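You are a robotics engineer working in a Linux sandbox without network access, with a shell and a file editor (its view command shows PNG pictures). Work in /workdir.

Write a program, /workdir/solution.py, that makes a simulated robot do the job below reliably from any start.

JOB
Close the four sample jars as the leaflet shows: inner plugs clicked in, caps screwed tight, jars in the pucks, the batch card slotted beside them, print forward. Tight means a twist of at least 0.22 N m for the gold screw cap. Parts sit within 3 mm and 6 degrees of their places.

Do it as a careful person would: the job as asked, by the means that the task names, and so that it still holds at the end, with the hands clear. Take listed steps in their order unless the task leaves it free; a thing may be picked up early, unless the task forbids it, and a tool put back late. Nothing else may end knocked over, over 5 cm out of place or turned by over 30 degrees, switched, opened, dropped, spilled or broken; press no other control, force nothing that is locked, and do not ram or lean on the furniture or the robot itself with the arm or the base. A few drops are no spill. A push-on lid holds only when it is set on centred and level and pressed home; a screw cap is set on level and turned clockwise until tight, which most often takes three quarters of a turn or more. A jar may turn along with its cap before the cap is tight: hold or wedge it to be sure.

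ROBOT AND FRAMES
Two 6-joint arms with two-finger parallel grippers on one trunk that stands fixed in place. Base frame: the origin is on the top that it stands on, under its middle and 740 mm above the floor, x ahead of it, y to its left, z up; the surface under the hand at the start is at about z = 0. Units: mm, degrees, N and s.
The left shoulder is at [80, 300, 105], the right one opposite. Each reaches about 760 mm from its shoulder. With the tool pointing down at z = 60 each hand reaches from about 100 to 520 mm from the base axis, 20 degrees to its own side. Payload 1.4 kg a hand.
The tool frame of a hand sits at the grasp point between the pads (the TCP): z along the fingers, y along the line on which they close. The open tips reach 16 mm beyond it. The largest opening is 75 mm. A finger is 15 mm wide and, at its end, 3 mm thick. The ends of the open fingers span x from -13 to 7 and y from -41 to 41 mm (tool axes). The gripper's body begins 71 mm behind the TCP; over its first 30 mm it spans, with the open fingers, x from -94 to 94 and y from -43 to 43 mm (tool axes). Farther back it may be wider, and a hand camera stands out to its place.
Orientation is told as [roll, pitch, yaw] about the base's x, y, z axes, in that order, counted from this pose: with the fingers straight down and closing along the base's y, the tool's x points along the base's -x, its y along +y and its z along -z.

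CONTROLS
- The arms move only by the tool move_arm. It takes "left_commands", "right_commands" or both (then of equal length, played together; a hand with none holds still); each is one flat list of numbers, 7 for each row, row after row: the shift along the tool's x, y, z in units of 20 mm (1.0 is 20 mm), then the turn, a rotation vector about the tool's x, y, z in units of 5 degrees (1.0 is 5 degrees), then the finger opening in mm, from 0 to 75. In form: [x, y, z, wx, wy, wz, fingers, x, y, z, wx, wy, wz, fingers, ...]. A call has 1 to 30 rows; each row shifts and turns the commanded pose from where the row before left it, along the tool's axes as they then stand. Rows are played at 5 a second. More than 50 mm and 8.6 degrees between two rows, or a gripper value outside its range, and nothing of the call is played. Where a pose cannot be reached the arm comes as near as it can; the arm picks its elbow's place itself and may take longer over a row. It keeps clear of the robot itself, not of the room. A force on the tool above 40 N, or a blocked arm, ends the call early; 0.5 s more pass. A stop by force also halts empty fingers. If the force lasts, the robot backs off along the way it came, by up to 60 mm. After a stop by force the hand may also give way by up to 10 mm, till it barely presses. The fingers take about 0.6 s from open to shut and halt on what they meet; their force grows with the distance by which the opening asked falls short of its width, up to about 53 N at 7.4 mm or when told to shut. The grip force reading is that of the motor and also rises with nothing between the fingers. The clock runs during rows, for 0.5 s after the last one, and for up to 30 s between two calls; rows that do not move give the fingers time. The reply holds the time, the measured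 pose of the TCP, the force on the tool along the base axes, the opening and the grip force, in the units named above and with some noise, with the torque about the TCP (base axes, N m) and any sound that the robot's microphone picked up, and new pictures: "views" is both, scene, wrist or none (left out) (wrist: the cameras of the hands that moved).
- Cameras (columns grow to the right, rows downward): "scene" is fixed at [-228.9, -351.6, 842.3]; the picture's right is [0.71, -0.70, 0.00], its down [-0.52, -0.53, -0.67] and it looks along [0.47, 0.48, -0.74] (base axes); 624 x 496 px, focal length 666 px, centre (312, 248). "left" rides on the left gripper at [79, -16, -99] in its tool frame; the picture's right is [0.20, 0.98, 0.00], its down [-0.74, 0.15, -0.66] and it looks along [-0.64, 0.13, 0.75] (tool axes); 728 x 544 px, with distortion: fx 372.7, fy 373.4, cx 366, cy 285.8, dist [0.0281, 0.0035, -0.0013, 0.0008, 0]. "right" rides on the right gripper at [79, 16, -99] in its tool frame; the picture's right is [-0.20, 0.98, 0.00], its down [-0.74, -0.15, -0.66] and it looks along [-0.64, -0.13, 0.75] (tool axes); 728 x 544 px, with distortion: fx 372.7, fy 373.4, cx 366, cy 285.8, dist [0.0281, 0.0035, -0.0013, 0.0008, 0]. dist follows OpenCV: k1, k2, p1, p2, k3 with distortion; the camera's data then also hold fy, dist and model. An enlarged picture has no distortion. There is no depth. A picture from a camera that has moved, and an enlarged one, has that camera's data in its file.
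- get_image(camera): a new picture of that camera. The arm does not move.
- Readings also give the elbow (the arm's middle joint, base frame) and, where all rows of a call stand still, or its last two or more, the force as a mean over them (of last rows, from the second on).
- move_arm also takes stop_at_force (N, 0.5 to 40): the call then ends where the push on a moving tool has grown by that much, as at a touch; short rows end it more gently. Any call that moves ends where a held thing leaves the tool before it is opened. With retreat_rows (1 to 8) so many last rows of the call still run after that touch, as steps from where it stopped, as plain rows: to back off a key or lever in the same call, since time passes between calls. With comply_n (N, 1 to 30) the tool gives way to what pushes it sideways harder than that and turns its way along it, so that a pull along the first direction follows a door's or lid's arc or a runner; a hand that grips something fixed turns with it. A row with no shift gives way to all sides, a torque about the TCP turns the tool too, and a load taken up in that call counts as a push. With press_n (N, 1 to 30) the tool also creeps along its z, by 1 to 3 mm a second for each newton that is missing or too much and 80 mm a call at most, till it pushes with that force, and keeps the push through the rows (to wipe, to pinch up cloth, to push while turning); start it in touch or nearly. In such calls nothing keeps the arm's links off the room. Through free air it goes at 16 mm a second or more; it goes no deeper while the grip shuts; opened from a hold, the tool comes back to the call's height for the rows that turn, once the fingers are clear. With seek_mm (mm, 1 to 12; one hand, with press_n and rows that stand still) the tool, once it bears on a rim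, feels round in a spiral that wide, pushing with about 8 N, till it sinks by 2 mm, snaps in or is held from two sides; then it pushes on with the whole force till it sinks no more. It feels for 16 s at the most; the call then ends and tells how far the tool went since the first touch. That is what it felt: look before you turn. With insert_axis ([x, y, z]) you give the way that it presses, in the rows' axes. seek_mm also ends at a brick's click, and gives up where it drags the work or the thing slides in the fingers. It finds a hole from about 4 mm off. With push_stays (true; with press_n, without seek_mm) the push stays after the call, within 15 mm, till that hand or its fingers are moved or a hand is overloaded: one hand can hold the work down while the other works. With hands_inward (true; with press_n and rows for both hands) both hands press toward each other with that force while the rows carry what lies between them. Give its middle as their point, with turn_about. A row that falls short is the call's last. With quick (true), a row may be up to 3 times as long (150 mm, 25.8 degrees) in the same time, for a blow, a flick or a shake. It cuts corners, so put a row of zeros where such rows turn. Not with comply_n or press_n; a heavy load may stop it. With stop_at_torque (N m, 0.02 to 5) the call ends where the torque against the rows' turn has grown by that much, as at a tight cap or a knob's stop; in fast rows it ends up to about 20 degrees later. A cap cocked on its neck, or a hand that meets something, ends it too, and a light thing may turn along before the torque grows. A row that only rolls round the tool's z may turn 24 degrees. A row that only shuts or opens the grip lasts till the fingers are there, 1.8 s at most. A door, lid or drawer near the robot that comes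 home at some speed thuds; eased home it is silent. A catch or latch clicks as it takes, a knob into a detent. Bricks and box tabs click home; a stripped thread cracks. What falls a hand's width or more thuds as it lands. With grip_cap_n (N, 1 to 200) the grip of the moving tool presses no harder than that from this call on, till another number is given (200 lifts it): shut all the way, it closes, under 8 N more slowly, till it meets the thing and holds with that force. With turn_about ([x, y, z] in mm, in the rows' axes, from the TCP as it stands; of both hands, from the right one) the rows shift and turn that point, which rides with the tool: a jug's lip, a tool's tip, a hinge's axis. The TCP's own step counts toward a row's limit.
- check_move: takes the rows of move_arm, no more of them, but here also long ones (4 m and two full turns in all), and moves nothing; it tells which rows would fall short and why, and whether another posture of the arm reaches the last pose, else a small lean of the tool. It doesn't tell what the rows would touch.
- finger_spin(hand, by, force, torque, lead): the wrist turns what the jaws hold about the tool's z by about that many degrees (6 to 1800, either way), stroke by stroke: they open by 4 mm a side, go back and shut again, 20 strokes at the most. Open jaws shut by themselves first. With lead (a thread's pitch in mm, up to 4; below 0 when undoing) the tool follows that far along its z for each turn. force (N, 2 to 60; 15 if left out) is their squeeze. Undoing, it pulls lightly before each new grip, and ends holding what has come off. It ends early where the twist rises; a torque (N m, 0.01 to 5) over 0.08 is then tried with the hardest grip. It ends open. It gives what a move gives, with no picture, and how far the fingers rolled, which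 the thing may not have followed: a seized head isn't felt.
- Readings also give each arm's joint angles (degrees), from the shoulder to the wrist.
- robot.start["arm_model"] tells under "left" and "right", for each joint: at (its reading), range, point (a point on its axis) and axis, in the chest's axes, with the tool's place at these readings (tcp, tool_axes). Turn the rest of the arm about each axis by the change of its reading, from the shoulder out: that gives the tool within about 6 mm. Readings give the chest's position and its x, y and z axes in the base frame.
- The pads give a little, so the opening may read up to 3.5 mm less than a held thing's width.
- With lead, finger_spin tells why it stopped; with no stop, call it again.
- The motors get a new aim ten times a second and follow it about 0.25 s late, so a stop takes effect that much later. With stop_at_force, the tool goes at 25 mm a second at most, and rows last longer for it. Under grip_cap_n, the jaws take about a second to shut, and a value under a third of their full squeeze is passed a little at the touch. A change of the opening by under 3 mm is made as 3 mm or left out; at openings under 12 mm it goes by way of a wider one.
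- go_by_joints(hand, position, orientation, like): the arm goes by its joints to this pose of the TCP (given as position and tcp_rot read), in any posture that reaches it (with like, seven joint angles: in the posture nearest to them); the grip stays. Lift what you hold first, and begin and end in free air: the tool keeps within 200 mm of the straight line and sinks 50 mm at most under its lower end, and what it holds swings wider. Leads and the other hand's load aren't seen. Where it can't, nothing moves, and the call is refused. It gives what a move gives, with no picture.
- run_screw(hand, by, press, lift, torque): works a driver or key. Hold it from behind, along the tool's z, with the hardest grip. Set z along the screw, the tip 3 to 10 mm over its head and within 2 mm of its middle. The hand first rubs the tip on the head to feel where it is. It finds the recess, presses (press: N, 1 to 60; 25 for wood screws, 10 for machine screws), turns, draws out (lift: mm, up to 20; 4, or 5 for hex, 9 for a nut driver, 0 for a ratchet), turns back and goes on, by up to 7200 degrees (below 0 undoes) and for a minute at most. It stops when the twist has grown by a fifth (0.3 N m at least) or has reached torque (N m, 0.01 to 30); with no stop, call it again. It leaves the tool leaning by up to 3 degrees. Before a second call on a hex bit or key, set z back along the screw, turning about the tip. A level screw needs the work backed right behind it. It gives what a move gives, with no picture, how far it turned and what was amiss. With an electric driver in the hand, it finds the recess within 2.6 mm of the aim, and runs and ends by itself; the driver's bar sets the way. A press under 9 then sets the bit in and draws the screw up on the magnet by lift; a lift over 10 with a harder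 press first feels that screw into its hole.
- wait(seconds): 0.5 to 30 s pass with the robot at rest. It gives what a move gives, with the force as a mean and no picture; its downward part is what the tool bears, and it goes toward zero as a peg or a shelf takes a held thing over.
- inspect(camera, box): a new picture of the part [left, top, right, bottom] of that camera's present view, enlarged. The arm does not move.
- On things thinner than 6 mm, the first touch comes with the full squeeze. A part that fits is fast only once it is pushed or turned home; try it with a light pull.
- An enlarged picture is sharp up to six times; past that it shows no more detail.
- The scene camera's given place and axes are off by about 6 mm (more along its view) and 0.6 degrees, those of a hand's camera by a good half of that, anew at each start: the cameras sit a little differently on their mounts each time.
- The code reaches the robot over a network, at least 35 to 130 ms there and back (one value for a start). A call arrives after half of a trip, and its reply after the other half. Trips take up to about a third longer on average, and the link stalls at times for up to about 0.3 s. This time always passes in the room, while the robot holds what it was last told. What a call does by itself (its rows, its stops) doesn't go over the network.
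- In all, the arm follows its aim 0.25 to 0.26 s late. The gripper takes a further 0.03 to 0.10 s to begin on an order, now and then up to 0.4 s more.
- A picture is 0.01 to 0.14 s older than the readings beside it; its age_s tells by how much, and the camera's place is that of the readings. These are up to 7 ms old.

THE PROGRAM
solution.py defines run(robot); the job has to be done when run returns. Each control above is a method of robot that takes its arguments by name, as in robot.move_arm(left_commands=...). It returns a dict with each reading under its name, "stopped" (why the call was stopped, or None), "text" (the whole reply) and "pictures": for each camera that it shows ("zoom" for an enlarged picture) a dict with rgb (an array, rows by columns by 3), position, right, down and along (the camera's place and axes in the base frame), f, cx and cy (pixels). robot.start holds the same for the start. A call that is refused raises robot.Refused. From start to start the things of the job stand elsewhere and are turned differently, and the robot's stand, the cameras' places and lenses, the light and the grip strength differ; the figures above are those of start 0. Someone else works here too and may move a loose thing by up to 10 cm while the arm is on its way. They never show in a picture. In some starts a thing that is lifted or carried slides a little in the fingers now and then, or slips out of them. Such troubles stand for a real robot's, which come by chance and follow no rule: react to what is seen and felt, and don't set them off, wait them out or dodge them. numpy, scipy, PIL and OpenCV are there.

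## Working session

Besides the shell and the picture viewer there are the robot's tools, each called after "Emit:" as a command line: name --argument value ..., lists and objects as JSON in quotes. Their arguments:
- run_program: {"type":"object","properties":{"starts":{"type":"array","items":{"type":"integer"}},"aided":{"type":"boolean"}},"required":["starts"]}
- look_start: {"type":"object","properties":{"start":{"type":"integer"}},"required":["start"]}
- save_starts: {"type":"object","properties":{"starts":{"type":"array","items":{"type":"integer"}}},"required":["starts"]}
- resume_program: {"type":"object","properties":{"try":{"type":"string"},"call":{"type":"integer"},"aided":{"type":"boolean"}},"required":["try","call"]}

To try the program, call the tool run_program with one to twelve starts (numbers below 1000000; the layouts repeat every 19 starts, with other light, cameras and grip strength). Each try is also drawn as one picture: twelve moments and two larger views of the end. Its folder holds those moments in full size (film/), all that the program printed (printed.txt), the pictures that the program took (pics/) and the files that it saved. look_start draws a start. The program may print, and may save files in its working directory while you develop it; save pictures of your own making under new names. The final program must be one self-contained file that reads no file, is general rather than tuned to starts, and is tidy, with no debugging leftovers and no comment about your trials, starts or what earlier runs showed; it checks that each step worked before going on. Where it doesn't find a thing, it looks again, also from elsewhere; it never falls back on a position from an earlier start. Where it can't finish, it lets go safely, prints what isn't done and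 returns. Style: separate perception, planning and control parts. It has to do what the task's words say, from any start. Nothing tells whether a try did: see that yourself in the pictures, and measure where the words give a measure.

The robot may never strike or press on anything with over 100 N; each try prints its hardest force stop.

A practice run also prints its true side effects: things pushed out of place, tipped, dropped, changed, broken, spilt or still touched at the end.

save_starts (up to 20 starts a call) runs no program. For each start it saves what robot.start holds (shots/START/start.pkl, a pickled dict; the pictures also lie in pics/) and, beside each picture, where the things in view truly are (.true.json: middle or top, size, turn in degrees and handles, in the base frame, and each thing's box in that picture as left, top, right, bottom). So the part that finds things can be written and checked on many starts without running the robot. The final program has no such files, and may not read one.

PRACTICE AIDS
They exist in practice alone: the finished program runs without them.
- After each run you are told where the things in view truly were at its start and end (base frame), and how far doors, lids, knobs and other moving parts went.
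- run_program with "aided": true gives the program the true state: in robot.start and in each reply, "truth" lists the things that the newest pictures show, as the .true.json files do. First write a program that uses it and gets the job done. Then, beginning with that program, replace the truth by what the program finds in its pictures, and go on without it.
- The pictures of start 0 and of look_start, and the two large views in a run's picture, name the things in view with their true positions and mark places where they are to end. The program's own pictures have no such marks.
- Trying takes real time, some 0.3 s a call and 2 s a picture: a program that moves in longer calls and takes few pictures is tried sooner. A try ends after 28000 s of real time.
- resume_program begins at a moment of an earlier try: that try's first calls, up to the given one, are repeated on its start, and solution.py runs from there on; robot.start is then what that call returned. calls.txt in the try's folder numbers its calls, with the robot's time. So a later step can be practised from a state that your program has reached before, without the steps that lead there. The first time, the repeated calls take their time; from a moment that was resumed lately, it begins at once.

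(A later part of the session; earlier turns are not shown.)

```bash
cd /workdir && ls && wc -l src/*.py dev/*.py && cat src/10_geometry.py src/20_vision.py
```

```text
build.sh
dev
pics
runs
shots
solution.py
src
start0
v
   173 src/10_geometry.py
   188 src/20_vision.py
   337 src/30_parts.py
   122 src/40_calibration.py
    79 src/50_scene.py
    84 src/60_planning.py
   139 src/70_arm.py
    22 dev/ba.py
    87 dev/ba2.py
    32 dev/base.py
    21 dev/cover.py
    32 dev/debug.py
    22 dev/e1.py
    37 dev/e2.py
    20 dev/e3.py
    49 dev/fing.py
    38 dev/kin0.py
    18 dev/lib.py
    38 dev/meas.py
    16 dev/mont.py
    32 dev/prof.py
    21 dev/racks.py
    14 dev/slot.py
    15 dev/t_cal1.py
    12 dev/t_cal2.py
    23 dev/t_cal3.py
    14 dev/t_find.py
    14 dev/t_first.py
    39 dev/t_map.py
    13 dev/t_rack.py
    12 dev/t_stiff.py
    14 dev/tips.py
    24 dev/x1.py
    41 dev/x2.py
    51 dev/x3.py
    22 dev/x4.py
    33 dev/x_calib.py
   107 dev/x_common.py
    21 dev/x_survey.py
  2076 total
import copy
import itertools
import math
from dataclasses import dataclass, field

import cv2
import numpy as np
from scipy.ndimage import gaussian_filter1d, map_coordinates, maximum_filter
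from scipy.spatial.transform import Rotation

# =============================================================================
# Geometry (mm and degrees; a pose is a 4 x 4 matrix, a twist is shift + turn)
# =============================================================================

UP = np.array([0.0, 0.0, 1.0])
FINGERS_DOWN = np.diag([-1.0, 1.0, -1.0])


def turn(vector):
    """Rotation matrix of a rotation vector."""
    return cv2.Rodrigues(np.radians(np.asarray(vector, float)))[0]


def turn_vector(matrix):
    return np.degrees(Rotation.from_matrix(matrix).as_rotvec())


def pose(position=(0, 0, 0), rotation=None):
    result = np.eye(4)
    result[:3, 3] = position
    if rotation is not None:
        result[:3, :3] = rotation
    return result


def inverse(a):
    return pose(-a[:3, :3].T @ a[:3, 3], a[:3, :3].T)


def apply(a, points):
    return np.asarray(points, float) @ a[:3, :3].T + a[:3, 3]


def shifted(a, shift):
    return pose(a[:3, 3] + shift, a[:3, :3])


def raised(a, height):
    return shifted(a, height * UP)


def twist_pose(twist):
    return pose(twist[:3], turn(twist[3:]))


def twist_between(a, b):
    """The twist, in the axes of pose a, that leads to pose b."""
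    step = inverse(a) @ b
    return np.r_[step[:3, 3], turn_vector(step[:3, :3])]


def twist_transfer(a):
    """Matrix that rewrites a small twist of frame a as one of its parent frame."""
    rotation = a[:3, :3]
    result = np.zeros((6, 6))
    result[:3, :3] = result[3:, 3:] = rotation
    result[:3, 3:] = np.radians(np.cross(a[:3, 3], rotation.T).T)
    return result


def turned_about(a, point, vector):
    """Pose a, turned about a point; the point and the rotation vector are in the parent frame."""
    rotation = turn(vector)
    return pose(point + rotation @ (a[:3, 3] - point), rotation @ a[:3, :3])


def hand_rotation(heading, lean):
    """Fingers down, hand turned to a heading, fingertips swung forward by the lean."""
    return turn([0, 0, heading]) @ turn([0, -lean, 0]) @ FINGERS_DOWN


def bearing(vector):
    return math.degrees(math.atan2(vector[1], vector[0]))


def direction(angle):
    return np.array([math.cos(math.radians(angle)), math.sin(math.radians(angle)), 0.0])


def wrapped(angle):
    return (angle + 180.0) % 360.0 - 180.0


def tilt_of(a):
    return math.degrees(math.acos(np.clip(a[2, 2], -1, 1)))


def levelled(a, height):
    """Pose a set upright, with its origin at a height."""
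    return pose([a[0, 3], a[1, 3], height], turn([0, 0, bearing(a[:3, 0])]))


def gap(a, b):
    """Horizontal distance between two points."""
    return math.hypot(a[0] - b[0], a[1] - b[1])


def spread(*deviations):
    """Covariance with these standard deviations."""
    return np.diag(np.square(np.array(deviations, float)))


class Kinematics:
    """Forward and inverse kinematics of one arm, from the robot's own description."""

    JOINTS = [0, 1, 3, 4, 5, 6]

    def __init__(self, start, side):
        model = start["arm_model"][side]
        chest = pose(start["chest position"], np.array(start["chest axes"]).T)
        self.zero = np.array(model["at"])[self.JOINTS]
        self.limits = np.array(model["range"])[self.JOINTS]
        self.points = apply(chest, np.array(model["point"])[self.JOINTS])
        axes = np.array(model["axis"])[self.JOINTS] @ chest[:3, :3].T
        self.axes = axes / np.linalg.norm(axes, axis=1)[:, None]
        tool_axes = Rotation.from_matrix(np.array(model["tool_axes"]).T).as_matrix()
        self.tool = chest @ pose(model["tcp"], tool_axes)
        self.base = self.points[0] * [1, 1, 0]
        self._measure_links()

    def _measure_links(self):
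        """Link geometry in a reference posture: arm pointing ahead, wrist not swung aside."""
        self.reference = self.zero.copy()
        self.reference[0] -= (bearing(self.axes[1]) - 90.0) / self.axes[0, 2]
        self.reference[4] = self.limits[4].mean()
        tool, points, axes = self.chain(self.reference)
        centre = points[5] + axes[5] * ((points[4] - points[5]) @ axes[5])
        self.wrist_in_tool = apply(inverse(tool), centre)
        self.wrist_axes = np.array([axes[4], axes[1], np.cross(axes[4], axes[1])]).T
        self.roll_sign = np.sign(axes[5] @ self.wrist_axes[:, 2])
        self.reference_rotation = tool[:3, :3]
        plane = [complex(p[2], p[0] - self.base[0]) for p in (*points[1:4], centre)]
        self.shoulder, self.links = plane[0], np.diff(plane)

    def chain(self, angles):
        """The tool's pose, and a point on and the direction of each joint's axis."""
        moved, points, axes = np.eye(4), [], []
        for point, axis, change in zip(self.points, self.axes, angles - self.zero):
            points.append(apply(moved, point))
            axes.append(moved[:3, :3] @ axis)
            moved = moved @ turned_about(np.eye(4), point, axis * change)
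        return moved @ self.tool, np.array(points), np.array(axes)

    def solve(self, tool):
        """Joint angles for a tool pose (elbow up), and how many degrees they keep from their limits."""
        centre = apply(tool, self.wrist_in_tool) - self.base
        swing = bearing(centre)
        wrist = self.wrist_axes.T @ turn([0, 0, -swing]) @ tool[:3, :3] @ self.reference_rotation.T @ self.wrist_axes
        pitch = math.atan2(wrist[0, 2], wrist[2, 2])
        aside = math.asin(np.clip(-wrist[1, 2], -1, 1))
        roll = math.atan2(wrist[1, 0], wrist[1, 1])
        reach = complex(centre[2], math.hypot(centre[0], centre[1])) - self.shoulder - self.links[2] * np.exp(1j * pitch)
        upper, fore = abs(self.links[0]), abs(self.links[1])
        cosine = (abs(reach) ** 2 - upper ** 2 - fore ** 2) / (2 * upper * fore)
        bend = math.acos(np.clip(cosine, -1, 1))
        upper_angle = np.angle(reach) - math.atan2(fore * math.sin(bend), upper + fore * math.cos(bend))
        first = upper_angle - np.angle(self.links[0])
        second = upper_angle + bend - np.angle(self.links[1])
        changes = np.degrees([0, first, second - first, pitch - second, aside, roll * self.roll_sign])
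        changes[0] = swing * self.axes[0, 2]
        angles = wrapped(self.reference + changes)
        margin = min((angles - self.limits[:, 0]).min(), (self.limits[:, 1] - angles).min(), math.degrees(bend) - 18.0)
        return angles, margin if abs(cosine) <= 1 else -90.0


# =============================================================================
# Perception: pictures, outlines, and fitting one to the other
# =============================================================================

class View:
    """One picture with its lens and the pose that its camera is believed to have."""

    def __init__(self, picture):
        self.rgb = picture["rgb"]
        self.image = cv2.GaussianBlur(self.rgb.astype(np.float32), (0, 0), 0.7)
        self.size = np.array(self.rgb.shape[1::-1])
        self.focal = np.array([picture["f"], picture.get("fy", picture["f"])], float)
        self.centre = np.array([picture["cx"], picture["cy"]]) - 0.5
        self.distortion = np.array(picture.get("dist", [0] * 5), float)
        axes = np.array([picture["right"], picture["down"], picture["along"]]).T
        self.told_pose = pose(picture["position"], Rotation.from_matrix(axes).as_matrix())
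        self.pose = self.told_pose
        self.hidden = np.zeros(self.rgb.shape[:2], bool)

    def pixels(self, local):
        """Pixels of points given in the camera's frame; points behind it land far outside."""
        depth = np.maximum(local[..., 2], 1.0)
        x, y = np.clip(local[..., 0] / depth, -3, 3), np.clip(local[..., 1] / depth, -3, 3)
        k1, k2, p1, p2 = self.distortion[:4]
        r2 = x * x + y * y
        gain = 1 + k1 * r2 + k2 * r2 * r2
        bent = np.stack([x * gain + 2 * p1 * x * y + p2 * (r2 + 2 * x * x),
                         y * gain + p1 * (r2 + 2 * y * y) + 2 * p2 * x * y], -1)
        return np.where(local[..., 2:] > 1.0, bent * self.focal + self.centre, -1e4)

    def project(self, points):
        return self.pixels(apply(inverse(self.pose), points))

    def shows(self, pixels, border=2):
        """Which pixels lie in the picture and are not hidden by the camera's own hand."""
        inside = ((pixels >= border) & (pixels < self.size - 1 - border)).all(-1)
        index = np.clip(pixels, 0, self.size - 1).astype(int)
        return inside & ~self.hidden[index[..., 1], index[..., 0]]

    def sample(self, pixels):
        flat = pixels.reshape(-1, 2)[:, ::-1].T
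        planes = [map_coordinates(self.image[..., c], flat, order=1, mode="nearest") for c in range(3)]
        return np.stack(planes, -1).reshape(pixels.shape[:-1] + (3,))

    def colours(self, points):
        """Colours at those of the points that the picture shows."""
        pixels = self.project(points)
        return self.sample(pixels[self.shows(pixels)])


@dataclass
class Outline:
    """Points on a thing's visible edges.

    `across` points over the edge, along the surface; `step` is +1 where it gets
    brighter that way, -1 where it gets darker and 0 where either may happen.
    """
    points: np.ndarray
    along: np.ndarray
    across: np.ndarray
    step: np.ndarray

    @classmethod
    def joined(cls, parts):
        return cls(*(np.concatenate([getattr(p, name) for p in parts]) for name in cls.__annotations__))

    @classmethod
    def circle(cls, centre, radius, step=0, count=72):
        angles = (np.arange(count) + 0.5) * 2 * np.pi / count
        outward = np.c_[np.cos(angles), np.sin(angles), np.zeros(count)]
        return cls(np.add(centre, radius * outward), np.cross(UP, outward), outward, np.full(count, step))

    @classmethod
    def line(cls, first, last, across, step=0, spacing=2.5):
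        span = np.subtract(last, first)
        count = max(2, round(np.linalg.norm(span) / spacing))
        points = first + np.linspace(0, 1, count)[:, None] * span
        along = np.tile(span / np.linalg.norm(span), (count, 1))
        return cls(points, along, np.tile(np.asarray(across, float), (count, 1)), np.full(count, step))

    def where(self, keep):
        return Outline(self.points[keep], self.along[keep], self.across[keep], self.step[keep])

    def facing(self, eye, low, high=1.0):
        """The points whose `across` is turned toward the eye by a cosine between low and high."""
        toward = (eye - self.points) * [1, 1, 0]
        cosine = (toward * self.across).sum(1) / np.maximum(np.linalg.norm(toward, axis=1), 1e-6)
        return self.where((cosine >= low) & (cosine <= high))

    def clear_of(self, eye, cylinders):
        """The points that no upright cylinder (x, y, radius, bottom, top) hides from the eye."""
        keep = np.ones(len(self.points), bool)
        ray = eye - self.points
        flat = np.maximum((ray[:, :2] ** 2).sum(1), 1e-6)
        for x, y, radius, bottom, top in cylinders:
            enter, leave = [np.clip((z - self.points[:, 2]) / ray[:, 2], 0, 1) for z in (bottom, top)]
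            offset = np.array([x, y]) - self.points[:, :2]
            nearest = np.clip((offset * ray[:, :2]).sum(1) / flat, enter, leave)
            keep &= (np.linalg.norm(offset - nearest[:, None] * ray[:, :2], axis=1) > radius) | (leave <= enter)
        return self.where(keep)


@dataclass
class Fit:
    """A thing's pose in the camera's frame, and how well the picture bears it out."""
    in_camera: np.ndarray
    information: np.ndarray
    support: float
    count: int

    def good(self, support, count):
        return self.support >= support and self.count >= count


class EdgeFitter:
    """Moves an outline until it lies on the edges of a picture."""

    WEAKEST_EDGE = 1.5      # grey levels per pixel
    EDGE_NOISE = 0.35       # pixels
    INDEPENDENT_POINTS = 60

    def __init__(self, view, outline_for):
        """`outline_for(eye)` gives the outline as seen from a point in the thing's own frame."""
        self.view, self.outline_for = view, outline_for

    def _visible(self, in_camera):
        outline = self.outline_for(inverse(in_camera)[:3, 3])
        outline = outline.where(self.view.shows(self.view.pixels(apply(in_camera, outline.points)), border=4))
        at, ahead, beyond = [self.view.pixels(apply(in_camera, outline.points + 0.1 * offset))
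                             for offset in (0.0, outline.along, outline.across)]
        normal = (ahead - at)[:, ::-1] * [1, -1]
        normal /= np.maximum(np.linalg.norm(normal, axis=1), 1e-9)[:, None]
        normal *= np.where(((beyond - at) * normal).sum(1) < 0, -1, 1)[:, None]
        return outline, at, normal

    def _edge_strength(self, outline, at, normal, offsets):
        profile = self.view.sample(at[:, None] + normal[:, None] * offsets[None, :, None])
        spacing = offsets[1] - offsets[0]
        slope = gaussian_filter1d(profile, 0.5 / spacing, axis=1, order=1, mode="nearest") / spacing
        either_way = np.sqrt((slope ** 2).mean(2))
        return np.where(outline.step[:, None] == 0, either_way, slope.mean(2) * outline.step[:, None])

    def _jacobian(self, in_camera, points, normal):
        local = apply(in_camera, points)
        scaled = normal * self.view.focal / local[:, 2:]
        pull = np.c_[scaled, -(scaled * local[:, :2]).sum(1) / local[:, 2]] @ in_camera[:3, :3]
        return np.c_[pull, np.radians(np.cross(points, pull))]

    def search(self, guess, spans, stride):
        """The best of a grid of shifts of the guess, up to `spans` along the thing's axes."""
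        outline, at, normal = self._visible(guess)
        if len(at) < 10:
            return guess
        grid = [np.arange(-(span // stride), span // stride + 1) * stride for span in spans]
        shifts = np.stack(np.meshgrid(*grid), -1).reshape(-1, 3)
        moves = self._jacobian(guess, outline.points, normal)[:, :3] @ shifts.T
        reach = math.ceil(min(np.abs(moves).max(), 60.0)) + 2
        strength = self._edge_strength(outline, at, normal, np.arange(-reach, reach + 0.1, 0.5))
        strength = gaussian_filter1d(strength / (np.abs(strength) + 6.0), 1.5, axis=1)
        index = np.clip(np.round((moves + reach) * 2).astype(int), 0, strength.shape[1] - 1)
        return guess @ pose(shifts[np.take_along_axis(strength, index, 1).sum(0).argmax()])

    def refine(self, guess, covariance, first=None, reaches=(5.0, 4.0, 3.0, 2.0, 2.0, 1.5)):
        """Robust least squares on the edges near the outline; `covariance` is that of the guess."""
        current = guess if first is None else first
        prior = np.linalg.inv(covariance)
        for reach in reaches:
            outline, at, normal = self._visible(current)
            if len(at) < 10:
                return Fit(guess, np.zeros((6, 6)), 0.0, 0)
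            offsets = np.arange(-reach - 0.75, reach + 0.8, 0.25)
            strength = self._edge_strength(outline, at, normal, offsets)
            peak = (strength[:, 1:-1] >= strength[:, :-2]) & (strength[:, 1:-1] > strength[:, 2:])
            merit = np.where(peak, strength[:, 1:-1], 0.0) * np.exp(-0.5 * (offsets[1:-1] / reach) ** 2)
            found = merit.max(1) > self.WEAKEST_EDGE
            miss = offsets[1:-1][merit.argmax(1)]
            jacobian = self._jacobian(current, outline.points, normal)
            worth = found * min(1.0, self.INDEPENDENT_POINTS / max(found.sum(), 1)) / self.EDGE_NOISE ** 2
            back, change = twist_between(current, guess), np.zeros(6)
            for _ in range(4):
                weight = worth / (1 + ((miss - jacobian @ change) / (0.3 * reach)) ** 2)
                information = jacobian.T @ (jacobian * weight[:, None])
                change = np.linalg.solve(information + prior, jacobian.T @ (weight * miss) + prior @ back)
            current = current @ twist_pose(change)
        close = found & (np.abs(miss - jacobian @ change) < 0.8)
        return Fit(current, information, close.mean(), int(close.sum()))
```

```bash
cd /workdir && cat src/30_parts.py src/40_calibration.py
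```

```text
# ----------------------------------------------------------------- the parts
# A part's frame has its origin in the middle of its underside, z up.

JAR_RADIUS, JAR_HEIGHT = 27.0, 41.0
PLUG_RADIUS, PLUG_HEIGHT, PLUG_FLOOR = 22.3, 7.0, 1.2
CAP_RADIUS, CAP_HEIGHT = 28.0, 21.0
PEDESTAL_HEIGHT = 20.0
CARD_WIDTH, CARD_HEIGHT, CARD_FOOT = 60.0, 70.0, 12.0
STAND_HEIGHT = 28.0

# The rack's frame: on the table under the middle of the four pucks, x away from its front.
PUCK_PITCH, PUCK_TOP, PUCK_FLOOR = 84.0, 41.0, 29.5
PUCKS = [np.array([0.0, (1.5 - k) * PUCK_PITCH, 0.0]) for k in range(4)]
SLOT, SLOT_TOP, SLOT_HALF = np.array([0.0, -212.0, 0.0]), 27.5, (7.5, 36.0)
PLATE_TOP, RACK_HALF_WIDTH, RACK_ENDS = 6.0, 46.0, (-272.0, 200.0)
STACK_TOP = 77.0

FINGER_TIP = 16.0


def jar_outline(eye):
    """The glass hardly shows, so this is the outline of the cream in it."""
    top = Outline.circle([0, 0, 31.2], 19.0)
    shoulder = Outline.circle([0, 0, 23.4], 22.35).clear_of(eye, [(0, 0, 19.5, 24, 31.2)])
    return Outline.joined([top, shoulder.facing(eye, -0.3), Outline.circle([0, 0, 9.4], 22.3, -1).facing(eye, 0.35)])


def plug_outline(eye):
    return Outline.joined([Outline.circle([0, 0, PLUG_HEIGHT], PLUG_RADIUS).facing(eye, -1, -0.1),
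                           Outline.circle([0, 0, 5.7], PLUG_RADIUS).facing(eye, 0.1),
                           Outline.circle([0, 0, PLUG_HEIGHT], 17.4, 1, 56),
                           Outline.circle([0, 0, PLUG_HEIGHT], 4.2, -1, 16)])


def cap_outline(eye):
    return Outline.joined([Outline.circle([0, 0, CAP_HEIGHT], 24.55),
                           Outline.circle([0, 0, 20.3], 27.6).facing(eye, -1, 0.0),
                           Outline.circle([0, 0, 16.0], 27.75).facing(eye, 0.35)])


def card_outline(eye, lowest):
    """Top and side edges of the card's face (x is its normal), down to a height."""
    toward, half = (1.0 if eye[0] > 0 else -1.0), CARD_WIDTH / 2
    edges = [Outline.line([-toward, -half + 1, CARD_HEIGHT], [-toward, half - 1, CARD_HEIGHT], UP, spacing=1.5)]
    for side in (-1, 1):
        face = -toward if eye[1] * side > half else toward
        edges.append(Outline.line([face, side * half, lowest], [face, side * half, CARD_HEIGHT - 1], [0, side, 0], spacing=1.5))
    if lowest < 2:
        edges.append(Outline.line([toward, -half + 1, 0], [toward, half - 1, 0], -UP, spacing=1.5))
    return Outline.joined(edges)


def rack_outline(eye, cylinders=()):
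    edges = []
    for puck in PUCKS:
        edges += [Outline.circle(puck + PUCK_TOP * UP, 36.4), Outline.circle(puck + PUCK_TOP * UP, 29.55, count=48),
                  Outline.circle(puck + 39.0 * UP, 27.45)]
    for axis, side in ((0, -1), (0, 1), (1, -1)):
        outward, along = side * np.eye(3)[axis], np.eye(3)[1 - axis] * (SLOT_HALF[1 - axis] - 2)
        middle = SLOT + outward * SLOT_HALF[axis]
        middle[2] = PLATE_TOP if (eye - middle) @ outward > 0 else SLOT_TOP
        edges.append(Outline.line(middle - along, middle + along, outward, 1))
    return Outline.joined(edges).clear_of(eye, cylinders)


def fingers_outline(opening):
    """The fingers as their own hand's camera sees them, in the tool's frame."""
    edges = []
    for side in (-1, 1):
        def corner(x, thickness, z):
            return np.array([x, side * (opening / 2 + 0.55 + thickness), z])
        slope = [corner(-9.0, 0, 15), corner(-19.55, 0, 3), corner(-35.3, 0, -20)]
        back = [corner(4.65, 2.85, 14), corner(5.55, 6.85, -12.2), corner(6.35, 15.5, -35)]
        edges += [Outline.line(a, b, [-1, 0, 1], 1, 1.7) for a, b in zip(slope, slope[1:])]
        edges += [Outline.line(a, b, [0, side, 0], 1, 1.7) for a, b in zip(back, back[1:])]
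        edges.append(Outline.line(corner(4.6, 0.4, FINGER_TIP), corner(4.6, 1.2, FINGER_TIP), UP, 1, 0.2))
    return Outline.joined(edges)


def hand_mask(view, tool_in_camera, opening):
    """The pixels that the hand covers in its own camera's picture, with a small margin."""
    sections = [(FINGER_TIP, 5, -8, 3.5), (-12, 6, -31, 7.5), (-42, 8, -52, 23), (-72, 8, -60, 30)]
    solids = [[(x, y, z) for x in (-60, 12) for y in np.arange(-70, 71, 20) for z in (-62, -80)]]
    for side in (-1, 1):
        for pair in zip(sections, sections[1:]):
            solids.append([(x, side * (opening / 2 + y), z) for z, back, front, thickness in pair
                           for x, y in ((back, 0), (back, thickness), (front, 0))])
    mask = np.zeros(view.hidden.shape, np.uint8)
    for solid in solids:
        corners = view.pixels(apply(tool_in_camera, solid))
        cv2.fillConvexPoly(mask, cv2.convexHull(corners.round().astype(np.int32)), 1)
    return cv2.dilate(mask, np.ones((9, 9), np.uint8)) > 0


# ------------------------------------------------------------ finding things

WORK_AREA = (30.0, 680.0, -560.0, 760.0)
RACK_AREA = (240.0, 600.0, -420.0, 660.0)


def brightness(colours):
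    return np.mean(colours, -1)


def warmth(colours):
    """How much redder than blue, on a log scale, so that a colour cast only shifts it."""
    return np.log((colours[..., 0] + 8.0) / (colours[..., 2] + 8.0))


class TopView:
    """A picture laid onto a level plane; rows run along x, columns along y."""

    def __init__(self, view, height, area, cell=1.5):
        self.cell = cell
        self.points = np.stack(np.meshgrid(np.arange(area[0], area[1], cell), np.arange(area[2], area[3], cell),
                                           [height], indexing="ij"), -1)[:, :, 0]
        pixels = view.project(self.points).astype(np.float32)
        self.shown = view.shows(pixels)
        self.colour = cv2.GaussianBlur(cv2.remap(view.image, pixels, None, cv2.INTER_LINEAR), (0, 0), 0.6)

    def ring_response(self, rings):
        """How well each cell suits as the centre of these (radius, step) brightness edges."""
        grey = brightness(self.colour)
        slopes = np.stack([cv2.Sobel(grey, cv2.CV_32F, 0, 1), cv2.Sobel(grey, cv2.CV_32F, 1, 0)]) / 8
        slopes *= cv2.erode(self.shown.astype(np.uint8), np.ones((5, 5), np.uint8)) / (np.hypot(*slopes) + 3.0)
        half = int(max(radius for radius, _ in rings) / self.cell) + 4
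        offsets = np.mgrid[-half:half + 1, -half:half + 1] * self.cell
        distance = np.hypot(*offsets) + 1e-6
        kernel = sum(step * np.exp(-0.5 * ((distance - radius) / 1.3) ** 2) for radius, step in rings)
        kernel /= np.abs(kernel).sum()
        return sum(cv2.filter2D(s, -1, kernel * o / distance, borderType=cv2.BORDER_CONSTANT)
                   for s, o in zip(slopes, offsets))

    def peaks(self, response, least, most):
        found = np.argwhere((response == maximum_filter(response, round(20 / self.cell))) & (response > least))
        found = sorted(map(tuple, found), key=lambda cell: -response[cell])
        return [self.points[cell] for cell in found[:most]]


def ring_colours(view, part, radii, height):
    rings = [Outline.circle(height * UP, radius, count=32).points for radius in radii]
    return view.colours(apply(part, np.concatenate(rings)))


def looks_like_jar(view, part, table):
    cream = ring_colours(view, part, (6, 11, 16), 31.5)
    if len(cream) < 30:
        return False
    light = brightness(cream)
    return (0.1 < np.median(warmth(cream)) - warmth(table) < 0.6 and np.median(light) > 1.15 * brightness(table)
            and np.percentile(light, 10) > 0.7 * np.median(light))


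def looks_like_plug(view, part, table):
    flange = ring_colours(view, part, (19.8,), PLUG_HEIGHT)
    return (len(flange) >= 10 and abs(np.median(warmth(flange)) - warmth(table) - 0.1) < 0.3
            and np.percentile(brightness(flange), 20) > 1.15 * brightness(table))


def looks_like_cap(view, part, table):
    top = ring_colours(view, part, (10, 16, 21), 18.0)
    wall = Outline.circle([0, 0, 0], CAP_RADIUS).facing(apply(inverse(part), view.pose[:3, 3]), 0.4).points
    side = view.colours(apply(part, np.concatenate([wall + z * UP for z in (5, 8, 11)])))
    return any(len(gold) >= 15 and np.median(warmth(gold)) - warmth(table) > 0.45 for gold in (top, side))


@dataclass(frozen=True)
class Kind:
    """What is known of a kind of part, for finding and for holding it."""
    name: str
    radius: float
    height: float
    stands_at: float        # height of its underside where it is laid out
    grip_width: float
    grip_opening: float
    grip_force: float
    tips_at: float          # height of the fingertips over its underside
    outline: object = None
    looks_right: object = None
    rings: tuple = ()       # (radius, step) of the edges in its top face
    ring_height: float = 0.0
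    least_support: float = 0.6


JAR = Kind("jar", JAR_RADIUS, JAR_HEIGHT, 0.0, 54.0, 75.0, 30.0, 14.5,
           jar_outline, looks_like_jar, ((19.3, -1),), 31.2, 0.65)
PLUG = Kind("plug", PLUG_RADIUS, PLUG_HEIGHT, PEDESTAL_HEIGHT, 44.6, 60.0, 15.0, 1.5,
            plug_outline, looks_like_plug, ((22.5, -1), (17.0, 0.6)), PLUG_HEIGHT, 0.8)
CAP = Kind("cap", CAP_RADIUS, CAP_HEIGHT, 0.0, 56.0, 75.0, 40.0, 5.0,
           cap_outline, looks_like_cap, ((28.0, -1), (24.0, 0.5)), CAP_HEIGHT, 0.6)
CARD = Kind("card", 44.0, CARD_HEIGHT, CARD_FOOT, 2.0, 30.0, 25.0, 45.0)


@dataclass(eq=False)
class Thing:
    """A loose part: its kind, where it stands, and how well it was seen there (0 to 1)."""
    kind: object
    pose: np.ndarray
    quality: float

    @property
    def position(self):
        return self.pose[:3, 3]


def table_colour(view):
    """The commonest colour of the work area, which is mostly bare table."""
    top = TopView(view, 0.0, WORK_AREA, 6.0)
    colours = top.colour[top.shown]
    if len(colours) < 20:
        return np.median(view.image.reshape(-1, 3), 0)
    features = np.c_[np.log(brightness(colours) + 8) / 0.25, warmth(colours) / 0.06]
    some = features[::max(1, len(features) // 150)]
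    near = np.linalg.norm(features[:, None] - some, axis=2) < 1
    return np.median(colours[near[:, near.sum(0).argmax()]], 0)


def distinct(things, apart=35.0):
    """Of things seen at one place, the best seen."""
    kept = []
    for thing in sorted(things, key=lambda t: -t.quality):
        if all(gap(thing.position, other.position) > apart for other in kept):
            kept.append(thing)
    return kept


def sighting_quality(view, fit):
    """Near things seen steeply from above are the best known; 0 for those too far off to trust."""
    way = view.pose[:3, 3] - (view.pose @ fit.in_camera)[:3, 3]
    distance = np.linalg.norm(way)
    return fit.support * (1 - distance / 1500) if distance < 520 and way[2] > 0.5 * distance else 0.0


def area_around(point, half):
    return (max(WORK_AREA[0], point[0] - half), min(WORK_AREA[1], point[0] + half),
            max(WORK_AREA[2], point[1] - half), min(WORK_AREA[3], point[1] + half))


def find_round_parts(view, kind, area, height, most=12):
    """All upright parts of a kind that stand at a height in an area of the picture."""
    table, things = table_colour(view), []
    top = TopView(view, height + kind.ring_height, area)
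    for point in top.peaks(top.ring_response(kind.rings), 0.17, most):
        guess = inverse(view.pose) @ pose([point[0], point[1], height])
        fit = EdgeFitter(view, kind.outline).refine(guess, spread(3, 3, 1.0, 0.4, 0.4, 0.01), reaches=(4.0, 3.0, 2.0, 1.5))
        found = view.pose @ fit.in_camera
        if fit.good(kind.least_support, 45) and sighting_quality(view, fit) and kind.looks_right(view, found, table):
            things.append(Thing(kind, levelled(found, height), sighting_quality(view, fit)))
    return distinct(things)


def rack_candidate(view, table):
    """The best place for four rings in a row with the black slot at their right end, and its score."""
    top = TopView(view, PUCK_TOP, RACK_AREA, 3.0)
    rings = top.ring_response(((37.0, -1), (28.0, 1)))
    black = top.shown & (brightness(TopView(view, SLOT_TOP - 6, RACK_AREA, 3.0).colour) < 0.45 * brightness(table))
    black = cv2.blur(black.astype(np.float32), (17, 3))
    candidates = []
    for yaw in np.arange(-30.0, 30.1, 1.5):
        def seen_from_middle(field_, place):
            dx, dy, _ = turn([0, 0, yaw]) @ place / top.cell
            return cv2.warpAffine(field_, np.float32([[1, 0, -dy], [0, 1, -dx]]), field_.shape[::-1])
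        score = sum(seen_from_middle(rings, puck) for puck in PUCKS) + 0.25 * seen_from_middle(black, SLOT)
        cell = np.unravel_index(score.argmax(), score.shape)
        candidates.append((score[cell], pose(top.points[cell] * [1, 1, 0], turn([0, 0, yaw]))))
    return max(candidates, key=lambda c: c[0])


def find_rack(view):
    """The rack in the picture of a camera whose tilt is known only to several degrees."""
    table, tilted, guesses = table_colour(view), copy.copy(view), []
    for tilt in itertools.product(np.arange(-7.5, 7.6, 2.5), repeat=2):
        if math.hypot(*tilt) < 8.0:
            tilted.pose = turned_about(view.pose, view.pose[:3, 3], [*tilt, 0])
            score, rack = rack_candidate(tilted, table)
            guesses.append((score, inverse(tilted.pose) @ rack))
    fitter = EdgeFitter(view, rack_outline)
    fits = [fitter.refine(guess, spread(8, 8, 15, 3, 3, 3), reaches=(7.0, 5.0, 5.0, 4.0, 3.0, 2.0, 2.0, 1.5))
            for _, guess in sorted(guesses, key=lambda g: -g[0])[:4]]
    best = max(fits, key=lambda fit: fit.count)
    tops = view.pixels(apply(best.in_camera, np.array(PUCKS) + PUCK_TOP * UP))
    block = view.pixels(apply(best.in_camera, [SLOT + [4.5, y, SLOT_TOP - 4] for y in range(-24, 25, 6)]))
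    block = view.sample(block[view.shows(block)])
    if len(block) >= 4:
        in_step = np.median(brightness(block)) < 0.6 * brightness(table)
    else:
        in_step = view.shows(tops, border=20).all()
    return best if in_step and best.good(0.72, 300) else None


def yellowness(colours, table):
    """Above 1 for the card's yellow, about 0 for the table and the other grey things."""
    return warmth(colours) - warmth(table)


def find_card(view, area):
    """The card upright in its stand: the upright rectangle that best covers a yellow patch."""
    table = table_colour(view)
    yellow = (yellowness(view.image, table) > 0.9) & (view.image[..., 1] > 0.7 * view.image[..., 0]) & ~view.hidden
    black = brightness(view.image) < 0.5 * brightness(table)
    top = TopView(view, CARD_FOOT + 48, area, 2.0)
    pixels = np.clip(view.project(top.points), 0, view.size - 1).astype(int)
    patch = cv2.GaussianBlur((yellow[pixels[..., 1], pixels[..., 0]] & top.shown).astype(np.float32), (0, 0), 4.0)

    def grid(ys, zs):
        return np.array([[0, y, z] for y in ys for z in zs], float)
    face = grid(np.linspace(-27.5, 27.5, 9), np.linspace(44, 67, 5))
    beside = np.r_[grid((-34, 34), np.linspace(26, 68, 7)), grid(np.linspace(-28, 28, 9), (76,))]
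    stand = grid(np.linspace(-32, 32, 9), (0, 8))
    shifts = np.array([[x, y, 0] for x in range(-24, 25, 3) for y in range(-24, 25, 3)], float)

    def share(mask, points):
        pixels = view.project(points)
        shown = view.shows(pixels)
        index = np.clip(pixels, 0, view.size - 1).round().astype(int)
        return (mask[index[..., 1], index[..., 0]] & shown).sum(-1) / np.maximum(shown.sum(-1), 0.6 * shown.shape[-1])

    candidates = []
    for point in top.peaks(patch, 0.15, 10):
        places = shifts + [point[0], point[1], CARD_FOOT]
        for yaw in range(-90, 90, 6):
            at = [places[:, None] + points @ turn([0, 0, yaw]).T for points in (face, beside, stand)]
            score = share(yellow, at[0]) - share(yellow, at[1]) + share(black, at[2])
            candidates.append((score.max(), pose(places[score.argmax()], turn([0, 0, yaw]))))
    score, guess = max(candidates, key=lambda c: c[0], default=(0, None))
    if score < 1.15:
        return []
    fitter = EdgeFitter(view, lambda eye: card_outline(eye, STAND_HEIGHT - CARD_FOOT + 8))
    fit = fitter.refine(inverse(view.pose) @ guess, spread(4, 4, 0.5, 0.3, 0.5, 8), reaches=(7.0, 5.0, 4.0, 3.0, 2.0, 1.5))
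    if not fit.good(0.8, 60) or not sighting_quality(view, fit):
        return []
    found = levelled(view.pose @ fit.in_camera, CARD_FOOT)
    toward = (view.pose[:3, 3] - found[:3, 3]) * [1, 1, 0]
    frontal = abs(toward @ found[:3, 0]) / np.linalg.norm(view.pose[:3, 3] - found[:3, 3])
    return [Thing(CARD, found, sighting_quality(view, fit))] if frontal > 0.25 else []


# ---------------------------------------------- where a hand and its camera truly are

class Calibration:
    """Kalman filter for the difference between an arm's readings and its true pose.

    The state holds the joints' zero errors, their sag under the arm's weight, their
    play, and small twists of the arm's base and of the hand on the wrist.
    """

    ZERO, SAG, PLAY, BASE, HAND = slice(0, 6), slice(6, 9), slice(9, 15), slice(15, 21), slice(21, 27)
    PLAY_DEGREES = np.array([0.12, 0.08, 0.08, 0.15, 0.15, 0.15])

    def __init__(self, kinematics):
        self.kinematics = kinematics
        self.state = np.zeros(27)
        self.state[self.SAG] = 0.35, 0.35, 0.15
        self.covariance = spread(0.5, 0.5, 0.6, 3, 2, 2.5, 0.3, 0.3, 0.3, *self.PLAY_DEGREES,
                                 25, 25, 2.5, 0.3, 0.3, 2.5, 0.6, 0.6, 0.6, 0.4, 0.4, 0.4)
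        self.angles = kinematics.zero.copy()

    def _joint_errors(self, angles, state):
        tool, points, axes = self.kinematics.chain(angles)
        masses = ((points[3], 1.0), ((points[5] + tool[:3, 3]) / 2, 1.0))
        errors = state[self.ZERO] + state[self.PLAY]
        for joint in (1, 2, 3):
            moment = sum(np.cross(at - points[joint], -mass * UP) @ axes[joint] for at, mass in masses)
            errors[joint] += state[self.SAG][joint - 1] * moment / (700.0, 500.0, 150.0)[joint - 1]
        return errors

    def _base(self, state):
        base = pose(self.kinematics.base)
        return base @ twist_pose(state[self.BASE]) @ inverse(base)

    def true_pose(self, reading, state=None):
        state = self.state if state is None else state
        angles = self.kinematics.solve(reading)[0]
        tool = self.kinematics.chain(angles + self._joint_errors(angles, state))[0]
        return self._base(state) @ tool @ twist_pose(state[self.HAND])

    def reading_for(self, tool):
        """The pose that the arm has to read for the hand to be truly at `tool`."""
        reading = tool
        for _ in range(3):
            reading = reading @ inverse(self.true_pose(reading)) @ tool
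        return reading

    def _sensitivity(self, reading):
        here = self.true_pose(reading)
        return np.array([twist_between(here, self.true_pose(reading, self.state + 0.01 * unit)) / 0.01
                         for unit in np.eye(len(self.state))]).T

    def uncertainty(self, reading, place):
        """Covariance of where the hand's camera will see a place, as a twist in that place's axes."""
        sensitivity = twist_transfer(inverse(place) @ self.true_pose(reading)) @ self._sensitivity(reading)
        return sensitivity @ self.covariance @ sensitivity.T

    def moved_to(self, reading):
        """A joint that has turned may lie anywhere in its play again."""
        angles = self.kinematics.solve(reading)[0]
        kept = np.ones(len(self.state))
        kept[self.PLAY] = np.exp(-np.abs(angles - self.angles) / 12.0 - 0.02)
        self.angles = angles
        self.state *= kept
        self.covariance *= np.outer(kept, kept)
        self.covariance[self.PLAY, self.PLAY] += np.diag((1 - kept[self.PLAY] ** 2) * self.PLAY_DEGREES ** 2)

    def learn(self, reading, place, in_tool, information, least_error):
        """Take in that a known place was seen at a pose in the tool's frame.

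        `information` is that of the fit and `least_error` the covariance of what a fit
        cannot tell, both in the place's axes.
        """
        information = information - information @ np.linalg.solve(information + np.linalg.inv(least_error), information)
        transfer = twist_transfer(inverse(in_tool))
        information = transfer.T @ information @ transfer
        prior, weight = self.state.copy(), np.linalg.inv(self.covariance)
        for _ in range(3):
            sensitivity = self._sensitivity(reading)
            miss = twist_between(self.true_pose(reading), place @ inverse(in_tool))
            self.covariance = np.linalg.inv(weight + sensitivity.T @ information @ sensitivity)
            self.state = self.state + self.covariance @ (sensitivity.T @ information @ miss + weight @ (prior - self.state))


class HandView(View):
    """A picture of a hand's camera, placed in the world by that arm's calibration."""

    def __init__(self, picture, calibration, reading, tool_in_camera, width):
        super().__init__(picture)
        self.calibration, self.reading, self.tool_in_camera = calibration, reading, tool_in_camera
        self.hidden = hand_mask(self, tool_in_camera, width)
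        self._place_camera()

    def _place_camera(self):
        self.tool = self.calibration.true_pose(self.reading)
        self.pose = self.tool @ inverse(self.tool_in_camera)

    def in_tool(self, fit):
        return inverse(self.tool_in_camera) @ fit.in_camera

    def measure(self, outline_for, place, slack, focus=(0, 0, 0)):
        """Fit a thing that stands about `slack` (deviations of a twist) from a place."""
        deviations = np.sqrt(np.diag(self.calibration.uncertainty(self.reading, place @ pose(focus))))
        spans = np.clip(3 * np.hypot(deviations[:3], slack[:3]), 2.0, 24.0)
        covariance = 4 * self.calibration.uncertainty(self.reading, place) + spread(*slack)
        fitter, guess = EdgeFitter(self, outline_for), inverse(self.pose) @ place
        return fitter.refine(guess, covariance, fitter.search(guess, spans, spans.max() / 8))

    def measure_held(self, outline_for, in_tool, slack):
        """Fit a thing that the fingers hold about `slack` from a pose in the tool's frame."""
        spans = 2.5 * np.array(slack[:3])
        fitter, guess = EdgeFitter(self, outline_for), self.tool_in_camera @ in_tool
        return fitter.refine(guess, spread(*slack), fitter.search(guess, spans, spans.max() / 8))

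    def trust(self, fit, place, least_error, focus=(0, 0, 0)):
        """Correct the arm's calibration, given that the fitted thing truly stands at a place."""
        focus = pose(focus)
        transfer = twist_transfer(focus)
        self.calibration.learn(self.reading, place @ focus, self.in_tool(fit) @ focus,
                               transfer.T @ fit.information @ transfer, spread(*least_error))
        self._place_camera()
```

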